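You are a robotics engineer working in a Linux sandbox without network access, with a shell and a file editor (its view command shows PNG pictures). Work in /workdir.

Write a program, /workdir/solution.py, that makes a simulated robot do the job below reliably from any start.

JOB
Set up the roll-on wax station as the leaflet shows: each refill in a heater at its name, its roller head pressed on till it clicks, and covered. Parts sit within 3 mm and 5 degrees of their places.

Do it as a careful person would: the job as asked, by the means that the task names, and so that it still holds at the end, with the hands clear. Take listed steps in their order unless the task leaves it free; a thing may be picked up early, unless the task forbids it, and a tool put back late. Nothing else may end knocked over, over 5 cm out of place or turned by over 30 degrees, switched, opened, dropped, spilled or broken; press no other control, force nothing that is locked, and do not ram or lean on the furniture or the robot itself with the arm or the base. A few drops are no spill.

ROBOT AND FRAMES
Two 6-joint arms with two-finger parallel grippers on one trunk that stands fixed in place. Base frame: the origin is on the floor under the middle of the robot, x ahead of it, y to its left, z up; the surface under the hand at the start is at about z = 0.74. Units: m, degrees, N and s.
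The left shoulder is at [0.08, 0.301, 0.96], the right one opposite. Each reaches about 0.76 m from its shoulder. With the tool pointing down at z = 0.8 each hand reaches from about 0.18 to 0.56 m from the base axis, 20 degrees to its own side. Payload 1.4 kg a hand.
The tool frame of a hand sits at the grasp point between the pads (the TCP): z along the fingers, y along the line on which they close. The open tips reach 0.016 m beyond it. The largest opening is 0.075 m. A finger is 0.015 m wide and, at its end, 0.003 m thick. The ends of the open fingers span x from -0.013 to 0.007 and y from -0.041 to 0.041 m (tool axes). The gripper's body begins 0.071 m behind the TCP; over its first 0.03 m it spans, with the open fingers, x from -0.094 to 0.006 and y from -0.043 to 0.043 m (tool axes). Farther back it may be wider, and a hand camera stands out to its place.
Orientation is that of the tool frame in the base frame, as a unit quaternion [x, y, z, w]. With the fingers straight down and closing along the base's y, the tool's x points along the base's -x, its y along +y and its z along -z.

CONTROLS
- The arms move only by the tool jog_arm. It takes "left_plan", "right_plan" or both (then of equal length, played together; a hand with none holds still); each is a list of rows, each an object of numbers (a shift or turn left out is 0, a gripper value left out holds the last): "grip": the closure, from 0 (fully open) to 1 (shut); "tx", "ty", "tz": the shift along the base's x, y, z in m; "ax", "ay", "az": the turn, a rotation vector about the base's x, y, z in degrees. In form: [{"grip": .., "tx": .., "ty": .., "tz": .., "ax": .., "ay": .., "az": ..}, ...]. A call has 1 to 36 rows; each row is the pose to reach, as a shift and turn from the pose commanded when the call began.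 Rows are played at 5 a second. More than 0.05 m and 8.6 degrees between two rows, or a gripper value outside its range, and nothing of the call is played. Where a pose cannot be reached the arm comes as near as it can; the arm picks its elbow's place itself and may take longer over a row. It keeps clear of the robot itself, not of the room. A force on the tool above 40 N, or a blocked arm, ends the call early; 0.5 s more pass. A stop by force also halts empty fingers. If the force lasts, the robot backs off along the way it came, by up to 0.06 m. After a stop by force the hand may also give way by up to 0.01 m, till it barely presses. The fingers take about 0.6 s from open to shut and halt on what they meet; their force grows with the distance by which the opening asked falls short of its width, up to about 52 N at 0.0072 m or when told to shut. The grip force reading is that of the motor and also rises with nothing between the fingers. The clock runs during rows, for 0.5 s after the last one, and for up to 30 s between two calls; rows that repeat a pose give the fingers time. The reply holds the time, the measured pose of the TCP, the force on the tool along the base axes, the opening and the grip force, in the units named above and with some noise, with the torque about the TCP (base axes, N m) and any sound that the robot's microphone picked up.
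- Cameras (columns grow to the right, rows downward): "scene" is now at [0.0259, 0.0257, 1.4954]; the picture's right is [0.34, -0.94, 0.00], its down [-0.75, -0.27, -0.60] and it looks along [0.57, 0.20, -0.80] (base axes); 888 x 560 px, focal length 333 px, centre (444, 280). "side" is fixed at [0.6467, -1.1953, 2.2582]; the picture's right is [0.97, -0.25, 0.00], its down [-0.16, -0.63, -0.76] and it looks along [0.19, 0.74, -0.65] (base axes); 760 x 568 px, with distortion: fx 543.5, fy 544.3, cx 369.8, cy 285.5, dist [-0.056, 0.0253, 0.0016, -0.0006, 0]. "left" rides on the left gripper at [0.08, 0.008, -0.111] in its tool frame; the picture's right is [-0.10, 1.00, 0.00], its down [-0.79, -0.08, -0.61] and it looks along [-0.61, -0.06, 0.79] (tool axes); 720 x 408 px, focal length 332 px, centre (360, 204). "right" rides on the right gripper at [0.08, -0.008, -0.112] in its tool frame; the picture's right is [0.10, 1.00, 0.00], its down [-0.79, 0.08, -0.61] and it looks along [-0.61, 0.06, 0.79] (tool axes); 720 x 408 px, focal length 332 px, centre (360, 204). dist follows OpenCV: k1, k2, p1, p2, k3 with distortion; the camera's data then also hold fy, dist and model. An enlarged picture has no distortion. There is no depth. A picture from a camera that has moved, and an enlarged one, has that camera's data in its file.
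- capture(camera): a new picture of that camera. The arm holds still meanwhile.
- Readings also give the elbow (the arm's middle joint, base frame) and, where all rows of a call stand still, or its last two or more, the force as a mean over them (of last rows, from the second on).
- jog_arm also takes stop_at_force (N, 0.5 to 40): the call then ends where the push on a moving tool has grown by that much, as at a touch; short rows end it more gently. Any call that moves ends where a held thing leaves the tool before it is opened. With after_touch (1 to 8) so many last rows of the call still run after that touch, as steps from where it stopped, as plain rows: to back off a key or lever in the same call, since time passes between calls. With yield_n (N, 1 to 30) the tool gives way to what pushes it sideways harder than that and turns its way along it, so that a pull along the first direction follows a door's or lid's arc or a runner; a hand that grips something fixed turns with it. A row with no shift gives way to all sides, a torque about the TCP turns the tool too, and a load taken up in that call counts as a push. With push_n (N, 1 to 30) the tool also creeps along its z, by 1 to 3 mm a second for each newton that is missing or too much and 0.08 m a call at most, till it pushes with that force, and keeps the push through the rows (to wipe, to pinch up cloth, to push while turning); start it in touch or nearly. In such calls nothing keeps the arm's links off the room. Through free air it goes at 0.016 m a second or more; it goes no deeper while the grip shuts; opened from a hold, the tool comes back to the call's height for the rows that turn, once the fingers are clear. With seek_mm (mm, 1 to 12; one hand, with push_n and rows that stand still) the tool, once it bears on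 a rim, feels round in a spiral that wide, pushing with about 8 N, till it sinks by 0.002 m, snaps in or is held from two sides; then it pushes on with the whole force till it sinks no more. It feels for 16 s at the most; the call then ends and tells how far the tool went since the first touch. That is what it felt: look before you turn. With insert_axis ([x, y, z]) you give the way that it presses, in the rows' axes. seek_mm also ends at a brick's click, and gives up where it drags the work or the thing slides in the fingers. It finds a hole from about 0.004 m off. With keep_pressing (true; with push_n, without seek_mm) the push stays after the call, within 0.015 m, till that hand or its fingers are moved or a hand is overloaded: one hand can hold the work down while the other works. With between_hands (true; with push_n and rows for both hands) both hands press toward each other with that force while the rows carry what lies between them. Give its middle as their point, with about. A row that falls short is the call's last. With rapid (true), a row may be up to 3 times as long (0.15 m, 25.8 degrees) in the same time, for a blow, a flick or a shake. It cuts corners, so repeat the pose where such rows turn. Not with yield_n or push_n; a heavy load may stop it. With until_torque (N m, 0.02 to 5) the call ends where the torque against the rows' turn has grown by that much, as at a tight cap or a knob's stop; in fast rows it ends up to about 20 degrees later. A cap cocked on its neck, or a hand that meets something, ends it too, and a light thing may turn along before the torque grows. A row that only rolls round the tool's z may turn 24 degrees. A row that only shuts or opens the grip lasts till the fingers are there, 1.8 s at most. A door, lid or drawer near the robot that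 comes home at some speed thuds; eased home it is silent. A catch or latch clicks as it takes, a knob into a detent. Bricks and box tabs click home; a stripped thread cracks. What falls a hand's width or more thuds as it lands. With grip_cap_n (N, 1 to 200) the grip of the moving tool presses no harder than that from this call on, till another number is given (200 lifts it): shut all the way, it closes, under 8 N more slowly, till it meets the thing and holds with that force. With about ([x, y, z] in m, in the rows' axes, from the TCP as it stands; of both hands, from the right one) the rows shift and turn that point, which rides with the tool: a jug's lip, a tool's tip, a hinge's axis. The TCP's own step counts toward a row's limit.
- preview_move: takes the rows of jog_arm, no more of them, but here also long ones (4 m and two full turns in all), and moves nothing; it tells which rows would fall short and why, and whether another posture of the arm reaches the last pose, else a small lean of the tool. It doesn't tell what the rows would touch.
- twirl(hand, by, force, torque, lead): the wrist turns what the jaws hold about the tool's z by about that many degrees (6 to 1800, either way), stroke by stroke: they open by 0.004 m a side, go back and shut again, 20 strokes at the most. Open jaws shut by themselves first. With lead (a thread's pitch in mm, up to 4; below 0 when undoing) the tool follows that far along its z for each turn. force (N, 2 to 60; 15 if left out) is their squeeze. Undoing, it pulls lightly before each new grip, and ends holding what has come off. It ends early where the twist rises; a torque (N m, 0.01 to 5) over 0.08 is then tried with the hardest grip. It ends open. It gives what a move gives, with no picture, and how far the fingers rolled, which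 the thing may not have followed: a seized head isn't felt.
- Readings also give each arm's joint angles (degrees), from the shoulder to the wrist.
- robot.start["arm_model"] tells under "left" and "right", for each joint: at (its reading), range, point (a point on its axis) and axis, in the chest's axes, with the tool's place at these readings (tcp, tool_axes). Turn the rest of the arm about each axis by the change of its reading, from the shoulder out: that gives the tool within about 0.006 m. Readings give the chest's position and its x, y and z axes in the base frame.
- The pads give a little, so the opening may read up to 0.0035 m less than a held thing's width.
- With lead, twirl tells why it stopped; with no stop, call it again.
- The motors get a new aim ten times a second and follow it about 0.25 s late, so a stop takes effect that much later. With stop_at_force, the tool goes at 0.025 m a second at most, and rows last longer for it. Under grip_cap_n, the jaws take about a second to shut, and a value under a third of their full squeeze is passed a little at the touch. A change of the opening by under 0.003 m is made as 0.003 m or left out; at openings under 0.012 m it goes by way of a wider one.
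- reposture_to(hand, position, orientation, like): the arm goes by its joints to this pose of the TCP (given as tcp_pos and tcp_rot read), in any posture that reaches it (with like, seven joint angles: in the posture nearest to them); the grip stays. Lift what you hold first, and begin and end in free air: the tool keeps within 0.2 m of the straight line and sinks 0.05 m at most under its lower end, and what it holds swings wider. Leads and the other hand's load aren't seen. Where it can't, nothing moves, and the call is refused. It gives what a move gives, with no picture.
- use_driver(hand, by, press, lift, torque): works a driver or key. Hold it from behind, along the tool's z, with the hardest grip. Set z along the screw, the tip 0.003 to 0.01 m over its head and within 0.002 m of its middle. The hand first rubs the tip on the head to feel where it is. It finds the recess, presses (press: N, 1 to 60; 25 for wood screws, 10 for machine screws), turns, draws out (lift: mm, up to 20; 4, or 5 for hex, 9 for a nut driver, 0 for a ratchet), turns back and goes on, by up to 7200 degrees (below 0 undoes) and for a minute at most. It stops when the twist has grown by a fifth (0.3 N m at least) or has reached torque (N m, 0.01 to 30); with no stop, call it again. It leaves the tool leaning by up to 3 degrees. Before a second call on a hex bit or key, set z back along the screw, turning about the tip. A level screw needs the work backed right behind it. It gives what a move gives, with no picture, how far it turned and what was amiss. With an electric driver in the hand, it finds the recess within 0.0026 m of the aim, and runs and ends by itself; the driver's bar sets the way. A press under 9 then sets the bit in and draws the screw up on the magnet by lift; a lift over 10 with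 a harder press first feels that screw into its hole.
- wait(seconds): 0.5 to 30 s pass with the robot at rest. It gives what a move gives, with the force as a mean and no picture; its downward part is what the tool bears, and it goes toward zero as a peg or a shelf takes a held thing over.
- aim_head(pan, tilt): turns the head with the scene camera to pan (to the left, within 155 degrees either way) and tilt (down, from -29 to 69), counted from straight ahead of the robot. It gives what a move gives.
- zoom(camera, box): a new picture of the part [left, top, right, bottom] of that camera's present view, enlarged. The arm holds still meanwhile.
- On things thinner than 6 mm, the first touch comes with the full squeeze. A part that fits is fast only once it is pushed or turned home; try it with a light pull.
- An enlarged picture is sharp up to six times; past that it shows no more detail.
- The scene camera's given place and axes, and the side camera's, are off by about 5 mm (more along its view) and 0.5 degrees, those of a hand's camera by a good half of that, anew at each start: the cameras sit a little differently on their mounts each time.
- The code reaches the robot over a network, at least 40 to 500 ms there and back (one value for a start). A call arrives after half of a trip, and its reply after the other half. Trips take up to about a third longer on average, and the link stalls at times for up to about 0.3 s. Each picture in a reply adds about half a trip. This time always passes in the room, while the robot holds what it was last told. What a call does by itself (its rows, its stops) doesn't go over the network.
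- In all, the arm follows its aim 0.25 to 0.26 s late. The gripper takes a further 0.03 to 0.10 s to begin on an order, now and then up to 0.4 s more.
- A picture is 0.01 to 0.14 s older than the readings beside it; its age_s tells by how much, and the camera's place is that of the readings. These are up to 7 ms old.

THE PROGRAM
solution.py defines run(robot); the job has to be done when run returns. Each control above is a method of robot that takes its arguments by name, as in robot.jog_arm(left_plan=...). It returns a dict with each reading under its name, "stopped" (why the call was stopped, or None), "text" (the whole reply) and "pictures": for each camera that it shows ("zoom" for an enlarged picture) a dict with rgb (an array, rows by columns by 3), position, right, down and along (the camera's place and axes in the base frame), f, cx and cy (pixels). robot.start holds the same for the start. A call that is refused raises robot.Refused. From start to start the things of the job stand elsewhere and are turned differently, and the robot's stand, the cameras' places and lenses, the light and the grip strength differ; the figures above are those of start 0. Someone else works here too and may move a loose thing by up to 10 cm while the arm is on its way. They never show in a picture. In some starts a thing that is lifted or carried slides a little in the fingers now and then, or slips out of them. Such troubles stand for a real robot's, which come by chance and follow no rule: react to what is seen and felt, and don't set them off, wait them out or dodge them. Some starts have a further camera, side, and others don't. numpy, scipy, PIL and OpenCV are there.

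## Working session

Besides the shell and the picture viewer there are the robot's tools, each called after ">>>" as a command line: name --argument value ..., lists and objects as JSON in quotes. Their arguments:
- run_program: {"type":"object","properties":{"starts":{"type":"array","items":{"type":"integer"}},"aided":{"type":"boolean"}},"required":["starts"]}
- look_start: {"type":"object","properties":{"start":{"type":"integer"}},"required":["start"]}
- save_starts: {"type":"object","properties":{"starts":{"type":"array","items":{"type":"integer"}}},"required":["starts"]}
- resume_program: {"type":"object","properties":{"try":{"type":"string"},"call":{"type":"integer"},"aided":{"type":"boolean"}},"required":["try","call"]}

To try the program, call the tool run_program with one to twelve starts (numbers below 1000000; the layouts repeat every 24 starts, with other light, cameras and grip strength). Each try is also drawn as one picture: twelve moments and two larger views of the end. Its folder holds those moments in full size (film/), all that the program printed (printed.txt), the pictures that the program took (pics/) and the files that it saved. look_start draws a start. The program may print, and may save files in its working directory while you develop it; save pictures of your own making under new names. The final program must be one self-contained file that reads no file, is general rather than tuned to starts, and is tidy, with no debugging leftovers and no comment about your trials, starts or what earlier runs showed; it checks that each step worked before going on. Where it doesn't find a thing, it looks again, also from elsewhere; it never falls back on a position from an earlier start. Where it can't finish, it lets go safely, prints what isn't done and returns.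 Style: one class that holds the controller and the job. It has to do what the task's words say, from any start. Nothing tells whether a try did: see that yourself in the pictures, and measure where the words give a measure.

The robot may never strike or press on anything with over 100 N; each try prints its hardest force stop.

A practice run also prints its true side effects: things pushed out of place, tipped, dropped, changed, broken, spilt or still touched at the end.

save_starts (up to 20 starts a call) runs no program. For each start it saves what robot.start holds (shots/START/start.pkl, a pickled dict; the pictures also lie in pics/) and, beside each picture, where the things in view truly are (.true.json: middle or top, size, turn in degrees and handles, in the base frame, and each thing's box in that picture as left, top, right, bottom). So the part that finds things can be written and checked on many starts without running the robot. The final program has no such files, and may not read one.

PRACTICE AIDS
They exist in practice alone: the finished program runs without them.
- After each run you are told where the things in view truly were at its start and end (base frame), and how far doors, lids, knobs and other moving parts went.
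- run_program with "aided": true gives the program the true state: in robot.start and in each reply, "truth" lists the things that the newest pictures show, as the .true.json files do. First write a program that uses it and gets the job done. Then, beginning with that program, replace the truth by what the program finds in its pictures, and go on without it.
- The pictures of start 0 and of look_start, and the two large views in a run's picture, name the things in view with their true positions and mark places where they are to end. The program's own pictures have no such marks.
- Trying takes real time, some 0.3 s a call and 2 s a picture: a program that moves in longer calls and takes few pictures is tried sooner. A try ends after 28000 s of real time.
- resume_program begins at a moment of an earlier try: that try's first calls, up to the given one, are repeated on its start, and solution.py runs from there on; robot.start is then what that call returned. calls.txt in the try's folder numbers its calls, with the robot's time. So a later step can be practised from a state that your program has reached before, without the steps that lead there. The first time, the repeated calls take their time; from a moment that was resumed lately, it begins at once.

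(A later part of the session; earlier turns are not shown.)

```bash
cd /workdir/src; cat a_geometry* b_arm* c_shapes*
```

```text
"""Sets up the roll-on wax station in the leaflet's order: sleeves, refills, roller heads, covers.

The hand cameras match edge models of the parts. A Kalman filter turns the matches into the places of
the parts and into corrections for the soft arms. Lengths are in metres, model drawings in millimetres.
"""
from contextlib import suppress
from functools import lru_cache
from types import SimpleNamespace as Record

import cv2
import numpy as np
from numpy import radians
from numpy.linalg import inv, norm
from scipy.spatial import ConvexHull
from scipy.spatial.transform import Rotation

MM = 0.001
TABLE = 0.74
UP = np.array([0.0, 0.0, 1.0])
MOST_STEPS, MOST_SETBACKS = 70, 7
FIRM_PUSH = 28


# Rigid motions as 4 x 4 matrices; leading array dimensions broadcast.

def pose(rotation=np.eye(3), place=(0, 0, 0)):
    rotation, place = np.asarray(rotation), np.asarray(place, float)
    out = np.zeros(np.broadcast_shapes(rotation.shape[:-2], place.shape[:-1]) + (4, 4))
    out[..., :3, :3], out[..., :3, 3], out[..., 3, 3] = rotation, place, 1
    return out


def shift(x, y, z):
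    return pose(place=np.stack(np.broadcast_arrays(x, y, z), -1))


def turn(axis, angle):
    angle = np.asarray(angle, float)
    out = np.zeros(angle.shape + (4, 4))
    i, j = (axis + 1) % 3, (axis + 2) % 3
    out[..., 3, 3] = out[..., axis, axis] = 1
    out[..., i, i] = out[..., j, j] = np.cos(angle)
    out[..., j, i], out[..., i, j] = np.sin(angle), -np.sin(angle)
    return out


def twist(motion):
    """The pose of a shift and a rotation vector."""
    motion = np.asarray(motion, float)
    rotation = Rotation.from_rotvec(motion[..., 3:].reshape(-1, 3)).as_matrix()
    return pose(rotation.reshape(motion.shape[:-1] + (3, 3)), motion[..., :3])


def untwist(frame):
    vector = Rotation.from_matrix(frame[..., :3, :3].reshape(-1, 3, 3)).as_rotvec()
    return np.concatenate([frame[..., :3, 3], vector.reshape(frame.shape[:-2] + (3,))], -1)


def offset(frame, origin):
    """The shift and the turn, in base axes, that lead from origin to frame."""
    rotation = frame[..., :3, :3] @ origin[..., :3, :3].swapaxes(-1, -2)
    return untwist(pose(rotation, frame[..., :3, 3] - origin[..., :3, 3]))


def between(start, end, share):
    motion = twist(np.asarray(share)[..., None] * offset(end, start))
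    return pose(motion[..., :3, :3] @ start[:3, :3], start[:3, 3] + motion[..., :3, 3])


def adjoint(frame):
    rotation = frame[:3, :3]
    return np.block([[rotation, np.cross(frame[:3, 3], rotation.T).T], [np.zeros((3, 3)), rotation]])


def apply(frame, points):
    return points @ frame[..., :3, :3].swapaxes(-1, -2) + frame[..., None, :3, 3]


def unit(vectors):
    return vectors / (norm(vectors, axis=-1, keepdims=True) + 1e-12)


def spread(length, angle):
    """Covariance of a pose from its standard deviations in mm and degrees."""
    return np.diag(np.r_[np.ones(3) * length * MM, np.ones(3) * radians(angle)] ** 2)


# The arm, in the frame of its shoulder. With all six joints at zero the tool points down.

AXES = (2, 1, 1, 1, 0, 2)
LINKS = shift(*np.transpose([(0, 0, 0), (0.02, 0, 0), (0, 0, 0.264), (0.245, 0, 0.06), (0, 0, -0.074), (0, 0, 0)]))
DOWN = turn(1, np.pi)
TOOL = shift(-0.044, 0, -0.1663) @ DOWN
LOWEST, HIGHEST = radians([(-140, -88, -88, -178, -76, -118), (140, 118, 85, -2, 76, 118)])
MASSES = ((1, (0, 0, 0.13), 0.9), (2, (0.12, 0, 0.04), 1.0), (3, (0, 0, -0.04), 0.45), (4, (0, 0, -0.01), 0.4),
          (5, (0, 0, -0.08), 0.75))
FRICTION = radians([0.33, 1.0, 0.5, 0.5, 0.4, 0.4])
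STIFFNESS = np.array([80.0, 80.0, 80.0, 10.0, 10.0, 10.0])
WRIST_TORQUE = 3.0
OPENING = 0.075
FINGERTIP = np.array([1.2, 0, 14.3]) * MM

# Where the arm truly is differs from its readings by joint offsets, sag under its load, backlash,
# a remainder that changes with every move, and the seat of the shoulder: means and deviations.
ARM_ERROR = np.r_[np.zeros(6), radians([0, 0.03, 0, 0.5, 0.5, 0]), radians([-0.17, 0, 0, -0.03, -0.03, -0.08]),
                  np.zeros(12)]
ARM_DOUBT = np.r_[radians([0.8, 0.8, 0.8, 2.8, 2.2, 2.2]), radians([0, 0.025, 0.08, 0.35, 0.35, 0]),
                  radians([0.06, 0.05, 0.04, 0.06, 0.06, 0.05]), radians([0.06, 0.06, 0.09, 0.14, 0.14, 0.14]),
                  0.012, 0.005, 0.005, radians([0.3, 0.8, 0.3])]
REMAINDER = slice(18, 24)


def frames(joints):
    """The frames of the six links and of the tool."""
    out = [np.eye(4)]
    for j, axis in enumerate(AXES):
        out.append(out[-1] @ LINKS[j] @ turn(axis, joints[..., j]))
    return out[1:] + [out[-1] @ TOOL]


def forward(joints):
    return frames(joints)[-1]


def inverse(tool):
    """The joint angles for a tool pose, and their distance from the limits (negative: out of reach)."""
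    wrist = tool @ inv(TOOL)
    x, y, z = np.moveaxis(wrist[..., :3, 3], -1, 0)
    swing = np.arctan2(y, x)
    local = turn(2, -swing) @ wrist
    pitch = np.arctan2(local[..., 0, 2], local[..., 2, 2])
    side = -np.arcsin(np.clip(local[..., 1, 2], -1, 1))
    roll = np.arctan2(local[..., 1, 0], local[..., 1, 1])
    out, up = np.hypot(x, y) - 0.02 + 0.074 * np.sin(pitch), z + 0.074 * np.cos(pitch)
    upper, fore = 0.264, np.hypot(0.245, 0.06)
    bend = np.arccos(np.clip((out ** 2 + up ** 2 - upper ** 2 - fore ** 2) / (2 * upper * fore), -1, 1))
    shoulder = np.arctan2(out, up) - np.arctan2(fore * np.sin(bend), upper + fore * np.cos(bend))
    elbow = bend - np.arctan2(0.245, 0.06)
    joints = np.stack([swing, shoulder, elbow, pitch - shoulder - elbow, side, roll], -1)
    return joints, np.minimum(np.minimum(joints - LOWEST, HIGHEST - joints).min(-1), bend / 2 - 0.1)


def torques(links, point, force):
    """What a force at a point asks of each joint."""
    return np.stack([(link[..., :3, axis] * np.cross(point - link[..., :3, 3], force)).sum(-1)
                     for link, axis in zip(links, AXES)], -1)


def strength(joints, point, direction):
    """How hard the wrist can press a point of the tool in this direction."""
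    links = frames(joints)
    return WRIST_TORQUE / abs(torques(links, links[-1][..., :3, :] @ np.r_[point, 1], direction)[..., 3:]).max(-1)


def deviation(joints, lag, error):
    """How far the links stand from where the motors read them, when these lag so far behind their commands."""
    links = frames(joints)
    weight = sum(torques(links, links[j][..., :3, :] @ np.r_[place, 1], -9.8 * mass * UP) * (np.arange(6) <= j)
                 for j, place, mass in MASSES)
    load = weight - STIFFNESS * (lag - np.clip(lag, -1.5 * FRICTION, 1.5 * FRICTION))
    backlash = np.clip(lag / FRICTION, -1, 1)
    return error[..., :6] + error[..., 6:12] * load + error[..., 12:18] * backlash + error[..., REMAINDER]


@lru_cache(64)
def hand_balls(opening):
    """Balls (x, y, z, radius) in the tool frame that cover the fingers, the gripper and the camera."""
    profile = ((16, -1, 3, 2), (8, -8, 4, 2), (0, -15, 5, 3), (-10, -25, 8, 3), (-21, -36, 11, 4), (-33, -48, 17, 4),
               (-44, -63, 22, 4), (-53, -92, 26, 5))
    balls = [(x, side * (opening / MM / 2 + y), z, 0) for z, edge, thickness, count in profile
             for x in np.linspace(edge, 7, count) for y in (0, thickness) for side in (1, -1)]
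    balls += [(x, y, -74, 15) for x in (-81, -56, -31, -5) for y in (-32, 0, 32)]
    balls += [(-78, 0, -92, 20)] + [(-44, 0, z, 31) for z in (-105, -135, -165)]
    balls += [(x, 0, -112, 11) for x in (-5, 15, 35, 55)] + [(85, y, -121, 18) for y in (-8, 8)]
    return np.array(balls) * MM


def arm_balls(links):
    """Centres and radii of balls that cover the upper arm, the forearm and the wrist."""
    spec = ([(1, (0, 0, z), 0.042) for z in (0.06, 0.13, 0.2, 0.264)]
            + [(2, (x, 0, 0.06), 0.036) for x in (0.05, 0.1, 0.15, 0.2, 0.245)]
            + [(3, (x, 0, -0.074), 0.034) for x in (0.035, 0.07)] + [(3, (0.03, 0, -0.03), 0.034)])
    centres = np.stack([links[j][..., :3, :] @ np.r_[place, 1] for j, place, _ in spec], -2)
    return centres, np.array([radius for _, _, radius in spec])


# The things, drawn as convex solids and flat marks. Each stands on the middle of its foot.

def ring(length, width, radius, z, x=0, y=0, facets=3):
    """A rounded rectangle at the height z."""
    angle = (np.arange(4)[:, None] + np.linspace(0, 1, facets + 1 if radius else 1)) * np.pi / 2
    signs = np.array([[[1], [-1], [-1], [1]], [[1], [1], [-1], [-1]]])
    return np.stack([x + signs[0] * (length / 2 - radius) + radius * np.cos(angle),
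                     y + signs[1] * (width / 2 - radius) + radius * np.sin(angle), z + 0 * angle], -1).reshape(-1, 3)


def disc(radius, z, x=0, y=0, facets=16):
    angle = np.arange(facets) * 2 * np.pi / facets
    return np.stack([x + radius * np.cos(angle), y + radius * np.sin(angle), z + 0 * angle], -1)


def facing(outline):
    return unit(np.cross(outline - outline.mean(0), np.roll(outline, -1, 0) - outline).sum(0))


def solid_edges(rings):
    """Start, end and the two faces' normals of each edge of the solid that the rings span."""
    here = np.array(rings, float)
    ahead = np.roll(here, -1, 1)
    walls = unit(np.cross(ahead[1:] - here[:-1], here[1:] - ahead[:-1]))
    foot, top = (np.broadcast_to(normal, here[:1].shape) for normal in (-facing(here[0]), facing(here[-1])))
    faces = np.concatenate([foot, walls, top])
    return np.concatenate([np.stack([here, ahead, faces[:-1], faces[1:]], 2).reshape(-1, 4, 3),
                           np.stack([here[:-1], here[1:], walls, np.roll(walls, 1, 1)], 2).reshape(-1, 4, 3)])


def mark_edges(outline):
    normal = np.broadcast_to(facing(outline), outline.shape)
    return np.stack([outline, np.roll(outline, -1, 0), normal, normal], 1)


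def hull(corners):
    return np.unique(ConvexHull(corners).equations.round(6), axis=0)


def box(low, high):
    low, high = np.array(low, float), np.array(high, float)
    return pose(place=(low + high) / 2), (high - low) / 2


def model(solids, marks=(), step=2.0, rests=((0, 0),), rolls=(), boxes=None, clarity=0.85, roughness=0.2):
    """Edge points, hulls and bounds of a thing.

    Rests are the (axis, angle) of the ways it can lie, rolls the turns about x after which it looks nearly the same,
    clarity is the share of its edges that a camera makes out, and roughness how far these may be off the drawing.
    """
    edges = np.concatenate([solid_edges(solid) for solid in solids] + [mark_edges(mark) for mark in marks])
    run = edges[:, 1] - edges[:, 0]
    counts = np.maximum(np.round(norm(run, axis=1) / step), norm(run, axis=1) > 0.5).astype(int)
    edge = np.repeat(np.arange(len(edges)), counts)
    along = np.concatenate([(np.arange(count) + 0.5) / count for count in counts if count])
    normals = edges[edge, 2:]
    bend = (normals[:, 0] * normals[:, 1]).sum(1)
    pieces = [np.reshape(solid, (-1, 3)) * MM for solid in solids]
    corners = np.vstack(pieces)
    frame, half = box(corners.min(0), corners.max(0))
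    grid = np.reshape(np.meshgrid(*[np.linspace(-size, size, int(size / 0.012) + 2) for size in half]), (3, -1)).T
    lying = [turn(2, radians(yaw)) @ turn(axis, radians(angle)) for axis, angle in rests
             for yaw in np.arange(0, 360 if angle % 180 else 180, 7.5)]
    return Record(points=(edges[edge, 0] + along[:, None] * run[edge]) * MM, tangents=unit(run)[edge], normals=normals,
                  sharp=(bend < 0.6) | (edge >= len(edges) - sum(map(len, marks))), step=step * MM,
                  hulls=[hull(piece) for piece in pieces], corners=corners, middle=frame[:3, 3], half=half,
                  boxes=boxes or [box(piece.min(0), piece.max(0)) for piece in pieces], skin=frame[:3, 3] + grid,
                  lying=np.array(lying), clarity=clarity, roughness=roughness,
                  lookalikes=[frame @ turn(0, radians(roll)) @ inv(frame) for roll in rolls])


def on_both_faces(outline):
    """Stands an outline that was drawn flat on the two wide faces, at its z from the middle."""
    return [outline[:, [0, 2, 1]] * [-side, side, 1] for side in (1, -1)]


def head_model(top, roller, clarity=0.85):
    return model([[ring(48.6, 24.6, 2.3, z) for z in (0, 8.2)], [ring(49.2, 25.1, 2.3, z) for z in (8.2, 11.4)],
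                  [ring(length, 16.3, 0, z) for length, z in ((40.6, 11.4), (40.6, 16.9), (top, 23.6))],
                  [disc(5.5, x, 0, 24.4)[:, [2, 0, 1]] for x in (-roller / 2, roller / 2)]],
                 [ring(37, 16, 0, 0)[::-1]], 1.2, ((0, 0), (0, 108), (0, 126), (0, 143), (1, 90)), clarity=clarity)


@lru_cache(64)
def finger_model(opening):
    """The two fingers in the tool's frame, and the hulls behind which they and their rails hide things."""
    half = opening / MM / 2
    shape = model([[ring(5.9 - edge, thickness, 0, z, (5.9 + edge) / 2, side * (half + thickness / 2))
                    for z, edge, thickness in ((-11.6, -26.4, 7.5), (14.3, -3.5, 2.8))] for side in (1, -1)], step=1.0)
    real = shape.points[:, 2] > -11.5 * MM
    shape.points, shape.tangents, shape.normals = shape.points[real], shape.tangents[real], shape.normals[real]
    shape.sharp = np.zeros(real.sum(), bool)
    outline = ((15, -4, 3.5), (-50, -92, 28), (-70, -92, 28))
    shape.hulls = []
    shape.screens = [hull(np.array([(x, side * (half + y), z) for z, edge, thickness in outline for x in (edge, 7)
                                    for y in (0, thickness)]) * MM) for side in (1, -1)]
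    shape.screens.append(hull(np.vstack([ring(102, 150, 0, z, -42) for z in (-59, -100)]) * MM))
    return shape


BAYS = (-85, 0, 85)
ANY_SIDE = ((0, 0), (0, 90), (1, 90), (0, 180))
SHEET = shift(0, 0, 0.002) @ turn(0, radians(63))
SHAPES = {
    "dock": model([[ring(260, 96, 12, z, facets=6) for z in (0, 38)]],
                  [ring(60.5, 36.5, 0, 38, x, 6) for x in BAYS] + [disc(5.5, 38, x - 25, -30, 8) for x in BAYS],
                  3.0),
    "board": model([[ring(270, 230, 0, z) for z in (0, 8)]], step=5.0,
                   boxes=[box((-0.135, -0.115, -0.05), (0.135, 0.115, 0.008))]),
    "leaflet": model([[apply(SHEET, ring(420, 297, 0, z, 0, 148.5)) for z in (-2, 0)]], step=6.0, roughness=3,
                     boxes=[(SHEET @ shift(0, 0.1485, -0.06), np.array([0.21, 0.1485, 0.06]))]),
    "sleeve": model([[ring(59, 35, 5.8, z, facets=4) for z in (0, 100)]],
                    [ring(50.2, 26.2, 0, 100)] + on_both_faces(ring(13.4, 44, 2.3, 17.5, 0, 59.6, 2))
                    + on_both_faces(ring(44, 5.7, 0, 17.5, 0, 90)), rests=ANY_SIDE),
    "refill": model([[ring(49 - 2 * cut, 25 - 2 * cut, 2.5 - cut / 2, z)
                      for cut, z in ((0, 0), (0, 109.4), (0.7, 111.1), (2.4, 111.8))],
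                     [ring(36, 15, 1.3, z) for z in (111.8, 118.6)]], rests=ANY_SIDE[:3]),
    "wide head": head_model(39.7, 36, 0.77),
    "medium head": head_model(28, 24),
    "narrow head": head_model(16.6, 12),
    "cover": model([[ring(49, 25, 2.6, z) for z in (0, 23.7)]], [ring(41.5, 17.3, 0, 0)[::-1]], 1.5,
                   rests=ANY_SIDE[::2], rolls=[90, 180, 270]),
}

# Name: shape, how many there are, and the colour as redness and yellowness (None: white).
KINDS = {
    "dock": ("dock", 1, None),
    "leaflet": ("leaflet", 1, None),
    "board": ("board", 2, (-0.065, -0.07)),
    "honey refill": ("refill", 1, (0.25, 0.6)),
    "rose refill": ("refill", 1, (0.34, 0.0)),
    "aloe refill": ("refill", 1, (-0.3, 0.08)),
    "sleeve": ("sleeve", 3, None),
    "medium head": ("medium head", 1, (0.3, -0.33)),
    "narrow head": ("narrow head", 1, (-0.72, -0.32)),
    "cover": ("cover", 3, (0.08, -0.03)),
    "wide head": ("wide head", 1, None),
}

# The large things: the x, y and turns within which they are looked for, and the support and share of edges in view
# that make a match believable.
FITTINGS = {
    "dock": Record(x=(0.3, 0.72), y=(-0.4, 0.4), yaw=(0, 360), support=0.88, shown=0.75),
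    "leaflet": Record(x=(0.58, 0.85), y=(-0.45, 0.45), yaw=(-125, -55), support=0.8, shown=0.45),
    "board": Record(x=(0.3, 0.72), y=(-0.6, 0.6), yaw=(0, 180), support=0.72, shown=0.5),
}

# For each shape of part, the heights in mm where the pads may go, and their force in N.
GRIPS = {"sleeve": ((84, 50, 16), 25), "refill": ((102, 60), 25), "head": ((9.5,), 30), "cover": ((17,), 20)}

# How the next part is fitted to each thing, in mm, degrees and N.
#   seat, depth: its foot's height on the thing, and how far it slides in
#   mouth, sense: the opening, and whether the part goes into it (1) or has it (-1)
#   lean, aside, sweep, side: how it leans, how far from the middle it lands, how far and how hard it is then drawn
#   stages: the axes along which it is drawn, and how deep it is led meanwhile
#   push, drop: how hard it is then pressed, or else from how far above its seat it is let go
#   entered, placed: how far above its seat it may be once it has found the opening, and once it has been let go
FITS = {
    "dock": Record(seat=14, depth=24, mouth=(60.5, 36.5), sense=1, lean=(5, 8), aside=3, sweep=1.5, side=1.0,
                   stages=[((1, 1), 7)], push=0, drop=2, entered=20.5, placed=4),
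    "sleeve": Record(seat=12, depth=88, mouth=(50.2, 26.2), sense=1, lean=(5, 9), aside=3, sweep=6, side=1.0,
                     stages=[((1, 1), 7)], push=0, drop=10, entered=84.5, placed=4),
    "refill": Record(seat=111.8, depth=7, mouth=(37, 16), sense=-1, lean=(5, 11), aside=3, sweep=10, side=1.3,
                     stages=[((1, 1), 7)], push=8, drop=0, entered=5.5, placed=6),
    "wide head": Record(seat=11.4, depth=12, mouth=(41.5, 17.3), sense=-1, lean=(6, 10), aside=(1.5, 2.5), sweep=8,
                        side=1.2, stages=[((1, 1), 9)], push=5, drop=0, entered=2.5, placed=2.2),
    "head": Record(seat=11.4, depth=12, mouth=(41.5, 17.3), sense=-1, lean=(5, 10), aside=3, sweep=8, side=1.0,
                   stages=[((0, 1), 7), ((1, 0), 12)], push=5, drop=0, entered=2.5, placed=2.2),
}
CORNERS = ((1, 1), (-1, -1), (1, -1), (-1, 1))
STACKS = (("sleeve", "honey refill", "wide head", "cover"), ("sleeve", "rose refill", "medium head", "cover"),
          ("sleeve", "aloe refill", "narrow head", "cover"))
TABLE_TOP = box((0.2, -1, 0), (1.2, 1, TABLE))
ROOM = [box((-0.3, -0.6, 0.6), (0.19, 0.6, 0.895)), box((0.25, -1, 1.38), (1.2, 1, 1.5))]
UNSEEN_PARTS = box((0.24, -0.7, TABLE), (0.8, 0.7, 0.88))
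UNSEEN_LEAFLET = shift(0.66, 0, TABLE) @ turn(1, radians(-63)) @ shift(0.15, 0, -0.06), np.array([0.15, 0.6, 0.06])


def look_up(table, kind):
    return table.get(kind) or table[kind.split()[-1]]


@lru_cache(16)
def grasps(kind):
    """Tool poses in the part's frame, their widths, and for each the grasp that is its twin by a half turn."""
    zones, tilts = np.array(look_up(GRIPS, kind)[0]) * MM, radians(np.arange(-180, 180, 5))
    quarter, zone, tilt = np.reshape(np.meshgrid(np.arange(4), zones, tilts, indexing="ij"), (3, -1))
    tools = shift(0, 0, zone) @ turn(2, quarter * np.pi / 2) @ turn(1, -tilt) @ DOWN @ shift(-MM, 0, -0.009)
    widths = 2 * SHAPES[KINDS[kind][0]].half[1 - quarter.astype(int) % 2]
    return Record(tools=tools, widths=widths, twins=np.roll(np.arange(len(tools)), len(tools) // 2))


def grasp_distances(kind, tool):
    """How unlike each of the grasps is to this tool pose in the part's frame; 1 is a clearly different one."""
    return norm(offset(grasps(kind).tools, tool) / np.repeat([0.02, radians(15)], 3), axis=1)


@lru_cache(64)
def entry(below, corner):
    """Poses over its seat on the thing below, and the forces, that lead a part in by one corner.

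    Leaning, it is set into the opening, drawn to that corner, righted and drawn back to the middle.
    """
    how, corner = look_up(FITS, below), np.array(corner)
    rows = [dict(depth=-10, aside=np.full(2, how.aside), lean=np.array(how.lean), side=np.zeros(2), down=0)]

    def ramp(count, **goal):
        last = rows[-1]
        rows.extend({key: value + (goal.get(key, value) - value) * share for key, value in last.items()}
                    for share in np.arange(1, count + 1) / count)

    ramp(3, depth=1)
    ramp(2, depth=3, down=1.5)
    for axes, depth in how.stages:
        axes, now = np.array(axes), rows[-1]
        ramp(8, depth=depth - 3, aside=np.where(axes, -how.sweep, now["aside"]), side=axes * how.side)
        ramp(7, depth=depth, lean=now["lean"] * (1 - axes))
        ramp(7, aside=now["aside"] * (1 - axes), side=0, down=2.2)
    depth, aside, lean, side, down = (np.array([row[key] for row in rows]) for key in rows[0])
    pivot, lean = shift(*(corner * how.mouth / 2 * MM), 0), radians(lean * corner)
    places = shift(*(-how.sense * aside * corner * MM).T, (how.depth - depth) * MM)
    return Record(poses=places @ pivot @ turn(0, -lean[:, 1]) @ turn(1, lean[:, 0]) @ inv(pivot),
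                  forces=np.c_[how.sense * side * corner, -down])


@lru_cache(1)
def pressings():
    """Tool poses in a head's frame with the fingertips astride its roller."""
    half, across, along = np.reshape(np.meshgrid([0, np.pi], radians(np.arange(-30, 31, 5)),
                                                 radians(np.arange(-45, 46, 5))), (3, -1))
    return (shift(0, 0, 0.0244) @ turn(2, half) @ turn(0, across) @ shift(0, 0, 0.0049) @ turn(1, -along) @ DOWN
            @ shift(-0.004 * np.sign(along), 0, 0) @ pose(place=-FINGERTIP))
```

```bash
cd /workdir/src; cat e_0class.py e_filter.py f_motion.py
```

```text
class WaxStation:
    """Controller and job."""

    def __init__(self, robot):
        self.robot = robot
        self.covariance = np.zeros((0, 0))
        self.things, self.spare, self.stacks, self.seats = [], [], ([], [], []), {}
        self.searching, self.clicked, self.cover_axis = True, False, UP
        self.arms = [self.new_arm("left", 1), self.new_arm("right", -1)]

    def new_arm(self, name, side):
        start, base = self.robot.start, shift(0.06, 0.3 * side, 0.96)
        tool, data = self.read_tool(name, start), start["pictures"][name]
        joints = inverse(inv(base) @ tool)[0]
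        rest = shift(0.24, 0.14 * side, 0.08) @ turn(2, radians(-27 * side)) @ turn(1, radians(-45)) @ DOWN
        arm = Record(key=object(), name=name, side=side, base=base, joints=joints, command=joints.copy(),
                     rest=inverse(rest)[0], error=ARM_ERROR.copy(), slots=self.new_slots(np.diag(ARM_DOUBT ** 2)),
                     opening=start[f"{name}_gripper_width"], load=None, mount=inv(tool) @ camera_pose(data), greys=[],
                     lens=lens_of(data), adrift=False, angles=start[f"{name}_joint angles"])
        arm.camera = self.new_node(arm, arm.mount, spread(np.array([2, 2, 3]), 0.25))
        return arm

    # What is where

    def new_node(self, parent, local, doubt, **fields):
        """A frame that hangs on an arm, on another node or (None) on the table, with its place in the filter."""
        return Record(key=object(), parent=parent, local=local, slots=self.new_slots(doubt), **fields)

    def new_slots(self, doubt):
        first = len(self.covariance)
        self.covariance = np.pad(self.covariance, (0, len(doubt)))
        self.covariance[first:, first:] = doubt
        return np.arange(first, first + len(doubt))

    def other(self, arm):
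        return self.arms[arm is self.arms[0]]

    @staticmethod
    def true_tool(arm, joints, lag=0, error=None):
        error = arm.error if error is None else error
        return arm.base @ twist(error[..., -6:]) @ forward(joints + deviation(joints, lag, error))

    def where(self, node):
        if node is None:
            return np.eye(4)
        if node in self.arms:
            return self.true_tool(node, node.joints, node.command - node.joints)
        return self.where(node.parent) @ node.local

    def sensitivity(self, node):
        """How the node's pose, in its own axes, changes with the filter's state."""
        slopes = np.zeros((6, len(self.covariance)))
        if node in self.arms:
            nudged = self.true_tool(node, node.joints, node.command - node.joints,
                                    node.error + 1e-5 * np.eye(len(node.error)))
            slopes[:, node.slots] = untwist(inv(self.where(node)) @ nudged).T / 1e-5
        elif node is not None:
            slopes = adjoint(inv(node.local)) @ self.sensitivity(node.parent)
            slopes[:, node.slots] += np.eye(6)
        return slopes

    def relative(self, node, reference):
        """The node's pose seen from the reference, and its sensitivity."""
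        view = inv(self.where(reference)) @ self.where(node)
        return view, self.sensitivity(node) - adjoint(inv(view)) @ self.sensitivity(reference)

    def absorb(self, node, reference, view, doubt, noise):
        """Takes in that the node, give or take the noise, has this pose and doubt seen from the reference."""
        expected, slopes = self.relative(node, reference)
        shared = self.covariance @ slopes.T
        weight = inv(slopes @ shared + noise)
        wanted = view @ twist(-noise @ weight @ untwist(inv(expected) @ view))
        gain = shared @ inv(slopes @ shared + 1e-14 * np.eye(6))
        for _ in range(2):
            change = gain @ untwist(inv(self.where(node)) @ self.where(reference) @ wanted)
            for arm in self.arms:
                arm.error += change[arm.slots]
            for each in self.things + [arm.camera for arm in self.arms]:
                each.local = each.local @ twist(change[each.slots])
        self.covariance -= shared @ (weight - weight @ doubt @ weight) @ shared.T
        self.covariance = (self.covariance + self.covariance.T) / 2

    def assume(self, node, reference, view, noise):
        """Takes in a measured or known pose of the node."""
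        expected, slopes = self.relative(node, reference)
        prior = slopes @ self.covariance @ slopes.T + 1e-14 * np.eye(6)
        doubt = inv(inv(prior) + inv(noise))
        self.absorb(node, reference, expected @ twist(doubt @ inv(noise) @ untwist(inv(expected) @ view)), doubt,
                    1e-14 * np.eye(6))

    def put(self, thing, parent, local):
        """Forgets what was known of the thing's place, and gives it a new one."""
        thing.parent, thing.local = parent, local
        self.covariance[thing.slots] = self.covariance[:, thing.slots] = 0

    def wobble(self, thing, reference, length, angle, pivot=None):
        """The covariance of a thing that may be off by these mm and degrees along the reference's axes."""
        pivot = thing.shape.middle if pivot is None else pivot
        axes = adjoint(pose((inv(self.where(thing)) @ self.where(reference))[:3, :3], pivot))
        return axes @ spread(np.array(length), np.array(angle)) @ axes.T

    def widened(self, slots, doubt):
        """A doubt on some slots as a covariance of the whole state."""
        whole = np.zeros_like(self.covariance)
        whole[np.ix_(slots, slots)] = doubt
        return whole

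    def loosen(self, thing, doubt):
        self.covariance += self.widened(thing.slots, doubt)

    def tipping(self, part):
        """How far the stack of a seated part may lean in its pocket while it is touched."""
        while part.kind != "sleeve":
            part = part.parent
        return self.widened(part.slots, self.wobble(part, part, (0.4, 0.4, 0.1), (1.2, 1.2, 0.6), 0.012 * UP))

    def straighten(self):
        """Takes the stacks to stand as they do when nothing touches them."""
        for part in sum(self.stacks, []):
            self.put(part, part.parent, part.home)
            self.loosen(part, self.wobble(part, part, (0.4, 0.4, 0.2), (0.3, 0.3, 0.7)))

    # Moving

    def call(self, control, **arguments):
        """Uses a control and takes in its readings."""
        try:
            reply = getattr(self.robot, control)(**arguments)
        except self.robot.Refused as refusal:
            raise Setback(f"the robot refused: {refusal}") from refusal
        self.clicked |= any(sound in str(reply.get("heard")) for sound in ("snap", "click"))
        for arm in self.arms:
            if f"{arm.name}_tcp_pos" in reply:
                self.take_reading(arm, self.read_tool(arm.name, reply))
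                arm.opening, arm.angles = reply[f"{arm.name}_gripper_width"], reply[f"{arm.name}_joint angles"]
        return reply

    @staticmethod
    def read_tool(hand, reply):
        return pose(Rotation.from_quat(reply[f"{hand}_tcp_rot"]).as_matrix(), reply[f"{hand}_tcp_pos"])

    def take_reading(self, arm, tool):
        joints = inverse(inv(arm.base) @ tool)[0]
        kept = np.exp(-abs(joints - arm.joints).max() / radians(15))
        slots = arm.slots[REMAINDER]
        arm.error[REMAINDER] *= kept
        self.covariance[slots] *= kept
        self.covariance[:, slots] *= kept
        self.covariance[slots, slots] += (1 - kept ** 2) * ARM_DOUBT[REMAINDER] ** 2
        arm.joints = joints

    def solve(self, arm, tool):
        """The readings at which the true tool has that pose, and their distance from the limits."""
        joints, margin = inverse(inv(arm.base @ twist(arm.error[-6:])) @ tool)
        joints = joints - deviation(joints, 0, arm.error)
        return joints, np.minimum(margin, np.minimum(joints - LOWEST, HIGHEST - joints).min(-1))

    def play(self, arm, commands, opening=None, **options):
        """Plays joint commands as rows, with more rows where the steps would be too long; then sets the opening."""
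        path = np.vstack([arm.command, commands])
        while True:
            steps = offset(forward(path[1:]), forward(path[:-1]))
            long = np.flatnonzero((norm(steps[:, :3], axis=1) > 0.048) | (norm(steps[:, 3:], axis=1) > radians(8.3)))
            if not len(long):
                break
            path = np.insert(path, long + 1, (path[long] + path[long + 1]) / 2, 0)
        for first in range(1, len(path), 35):
            batch = path[first:first + 35]
            rows = [dict(zip(("tx", "ty", "tz", "ax", "ay", "az"), np.r_[row[:3], np.degrees(row[3:])].tolist()))
                    for row in offset(forward(batch), forward(arm.command))]
            if opening is not None and first + 35 >= len(path):
                rows.append(dict(rows[-1], grip=float(np.clip(1 - opening / OPENING, 0, 1))))
            reply = self.call("jog_arm", **{f"{arm.name}_plan": rows}, **options)
            self.played(arm, path[first - 1:first + 35], reply)  #D
            arm.command = arm.joints.copy() if reply["stopped"] else batch[-1]
            arm.adrift |= bool(reply["stopped"]) or "out of reach" in reply["text"]
            if arm.load and ("left the tool" in (reply["stopped"] or "") or arm.opening < arm.held_width - 0.006):
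                part = self.unload(arm)
                part.lost = True
                raise Setback(f"the {part.kind} has slipped from the fingers")
            if reply["stopped"]:
                raise Setback(f"the {arm.name} arm was {reply['stopped']}")
        return reply

    def anchor(self, arm):
        """Sends an arm that was stopped to where it is, so that its commanded pose is known again."""
        if arm.adrift:
            joints, tool = arm.joints, arm.base @ forward(arm.joints)
            reply = self.call("reposture_to", hand=arm.name, position=tool[:3, 3].tolist(), like=list(arm.angles),
                              orientation=Rotation.from_matrix(tool[:3, :3]).as_quat().tolist())
            self.note("anchored", np.degrees(arm.joints - joints), reply["text"][:60])  #D
            arm.adrift = bool(reply["stopped"])
            arm.command = (arm.joints if arm.adrift else joints).copy()

    def unload(self, arm):
        """Takes what the hand held to stay where it is."""
        part, arm.load = arm.load, None
        self.detach(part)
        return part

    def detach(self, part):
        self.put(part, None, self.where(part))
        self.loosen(part, self.wobble(part, None, 3, 3))

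    def follow(self, arm, path, start=None, **options):
        """Leads the joints along a path, each with the head start that its friction takes."""
        lead, commands = np.clip((arm.command - arm.joints) / FRICTION, -1, 1), []
        last = arm.joints if start is None else start
        for joints in path:
            lead = np.clip(lead + (joints - last) / radians(0.1), -1, 1)
            commands.append(joints + lead * FRICTION)
            last = joints
        return self.play(arm, commands, **options)

    def balls(self, arm, joints, opening):
        """Centres and radii of balls that cover the arm and its hand."""
        links = frames(joints + deviation(joints, 0, arm.error))
        base, hand = arm.base @ twist(arm.error[-6:]), hand_balls(round(opening, 3))
        centres, radii = arm_balls(links)
        return apply(base, np.concatenate([apply(links[-1], hand[:, :3]), centres], -2)), np.r_[hand[:, 3], radii]

    def floors(self):
        """The table and the boards, as boxes: (pose of the middle, half the size)."""
        return [TABLE_TOP] + [(board.local @ frame, half) for board in self.find("board")
                              for frame, half in board.shape.boxes]

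    def obstacles(self, without=()):
        """Everything else to keep clear of, as boxes."""
        boxes = ROOM + [UNSEEN_PARTS] * self.searching + [UNSEEN_LEAFLET] * self.missing("leaflet")
        for thing in self.things:
            if thing not in without and thing.parent not in self.arms and thing.kind != "board":
                place = self.where(thing)
                boxes = boxes + [(place @ frame, half) for frame, half in thing.shape.boxes]
        return boxes

    def clearance(self, arm, joints, opening, boxes, planned=False):
        """For each of these postures, now or as planned for later, the gaps to the floors, the arms and each box."""
        centres, radii = self.balls(arm, joints, opening)
        floors = self.floors()
        gaps = gaps_to(floors + boxes, centres, radii)
        if arm.load and not planned:
            skins = apply(self.true_tool(arm, joints) @ arm.load.local, arm.load.shape.skin)
            gaps = np.minimum(gaps, gaps_to(floors + boxes, skins))
        camera = centres[:, len(hand_balls(0)) - 1, None]
        own = (norm(camera - centres[:, -12:-3], axis=-1) - radii[-12:-3]).min(1) - 0.02
        other = self.other(arm)
        theirs, their_radii = self.balls(other, other.rest if planned else other.joints, other.opening)
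        near = norm(centres[:, radii > 0.012, None] - theirs[their_radii > 0.012], axis=-1)
        near = (near - their_radii[their_radii > 0.012]).min((1, 2)) - 0.08
        return np.c_[gaps[:, :len(floors)].min(1), own, near, gaps[:, len(floors):]]

    def route(self, arm, goal):
        """A free path of the joints to the goal, raised at its ends where need be, or None."""
        boxes, ends = self.obstacles(), np.array([arm.joints, goal])
        gaps = self.clearance(arm, ends, arm.opening, boxes)
        lifted = ends
        for height in (0.02, 0.04, 0.06):
            joints, margin = inverse(shift(0, 0, height) @ forward(ends))
            lifted = np.where(margin[:, None] > 0, joints, lifted)
        raised = [ends, lifted] + [lifted + radians([0, -back, fold, 0, 0, 0])
                                   for back, fold in ((7, 0), (16, 0), (28, 5), (42, 20))]
        best, least = None, 0.02
        for first, second in sorted(np.ndindex(6, 6), key=sum):
            corners = np.array([ends[0], raised[min(first, 1)][0], raised[first][0], raised[second][1],
                                raised[min(second, 1)][1], goal]).clip(LOWEST + 0.01, HIGHEST - 0.01)
            path = np.concatenate([np.linspace(a, b, 12) for a, b in zip(corners, corners[1:])])
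            steps = offset(forward(path[1:]), forward(path[:-1]))
            way = np.r_[0, np.cumsum(np.maximum(norm(steps[:, :3], axis=1), norm(steps[:, 3:], axis=1) * 0.3))]
            share = np.linspace(0, 1, int(way[-1] / 0.03) + 3)[1:]
            share = way[-1] * share - min(way[-1], 0.3) * 0.11 * np.sin(2 * np.pi * share)
            path = np.transpose([np.interp(share, way, column) for column in path.T])
            needed = np.minimum(gaps[0] + 0.1 * share[:, None], gaps[1] + 0.1 * (way[-1] - share[:, None]))
            found = self.clearance(arm, path, arm.opening, boxes)
            short = (np.minimum(needed, 0.03) - 0.005 - found).max()
            if short <= 0:
                return path
            if short < least and (found > np.minimum(gaps.min(0), 0.006) - 2 * MM).all():
                best, least = path, short
        return best

    def travel(self, arm, goal, **options):
        path = self.route(arm, goal)
        if path is None:
            raise Setback(f"the {arm.name} arm finds no free way")
        self.follow(arm, path, **options)

    def park(self, arm):
        if abs(arm.joints - arm.rest).max() > radians(6):
            self.travel(arm, arm.rest)

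    def aim(self, arm, point, reach, earlier, slant=0):
        """Takes the hand's camera to a free place above the point, away from the earlier ones, and adds it to them."""
        around, steep, spin = np.reshape(np.meshgrid(radians(np.arange(0, 360, 20)), radians([12, 24, 36, 48, 58]),
                                                     radians(np.arange(0, 360, 20))), (3, -1))
        cameras = (pose(place=point) @ turn(2, around) @ turn(1, steep) @ shift(0, 0, reach) @ DOWN @ turn(2, spin)
                   @ turn(0, radians(-16)))
        joints, margin = self.solve(arm, cameras @ inv(arm.camera.local))
        cost = abs(steep - radians(slant)) + 0.25 * abs(joints - arm.joints).max(1) + 0.2 * abs(joints[:, 4:]).sum(1)
        for place in earlier:
            cost += 1.5 * np.exp(-(norm(cameras[:, :3, 3] - place, axis=1) / (0.45 * reach)) ** 2)
        usable = np.flatnonzero(margin > radians(4))
        if len(usable):
            usable = usable[self.clearance(arm, joints[usable], arm.opening, self.obstacles()).min(1) > 0.035]
        for choice in usable[np.argsort(cost[usable])][:8]:
            path = self.route(arm, joints[choice])
            if path is not None:
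                self.follow(arm, path, opening=None if arm.load else 0.004)
                earlier.append(self.where(arm.camera)[:3, 3])
                return True
        return False

    def glide(self, arm, tools, step=0.012, **options):
        """Moves the true tool in straight lines through these poses."""
        path, last = [], self.true_tool(arm, arm.joints)
        for tool in tools:
            motion = offset(tool, last)
            count = int(max(norm(motion[:3]), norm(motion[3:]) * 0.2) / step) + 1
            path.append(between(last, tool, np.arange(1, count + 1) / count))
            last = tool
        joints, margin = self.solve(arm, np.concatenate(path))
        if margin.min() < radians(-4):
            raise Setback(f"the {arm.name} arm does not reach")
        return self.follow(arm, joints, **options)

    def lift(self, arm, height):
        """Raises the tool straight up as far as the arm reaches, and the rest of that height from the shoulder."""
        tools = shift(0, 0, np.linspace(0, height, 9)[1:]) @ self.where(arm)
        reached = np.cumprod(self.solve(arm, tools)[1] > 0.01).sum()
        if reached:
            self.glide(arm, [tools[reached - 1]])
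        if reached < 6:
            self.follow(arm, arm.joints - np.outer(np.arange(1, 9 - reached) * height / 4, np.eye(6)[1]))

    def lift_clear(self, arm):
        """Raises what the hand holds until it is free of all that it stood in."""
        heights = np.arange(0.05, 0.14, 0.02)
        skins = apply(shift(0, 0, heights) @ self.where(arm.load), arm.load.shape.skin)
        self.lift(arm, heights[np.argmax(gaps_to(self.obstacles(), skins).min(1).clip(None, 0.008))])

    def settle(self, arm, tool, tolerance, point=(0, 0, 0), tries=4):
        """Works off what friction has left of the way, till the point of the tool is within the tolerance."""
        for _ in range(tries):
            miss = apply(tool, np.array([point])) - apply(self.where(arm), np.array([point]))
            if (abs(miss) < np.array(tolerance) * MM).all():
                break
            wanted, margin = self.solve(arm, tool)
            error, lag = wanted - arm.joints, arm.command - arm.joints
            if margin < radians(-4) or norm(miss) > 0.025:
                raise Setback(f"the {arm.name} arm does not reach")
            push = np.where(error * lag > 0, np.maximum(abs(lag), FRICTION), FRICTION)
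            self.play(arm, [np.where(abs(error) > radians(0.12), wanted + np.sign(error) * push, arm.command)])

    def grip(self, arm, opening, squeeze=200):
        return self.play(arm, [arm.command], opening=opening, grip_cap_n=squeeze)
```

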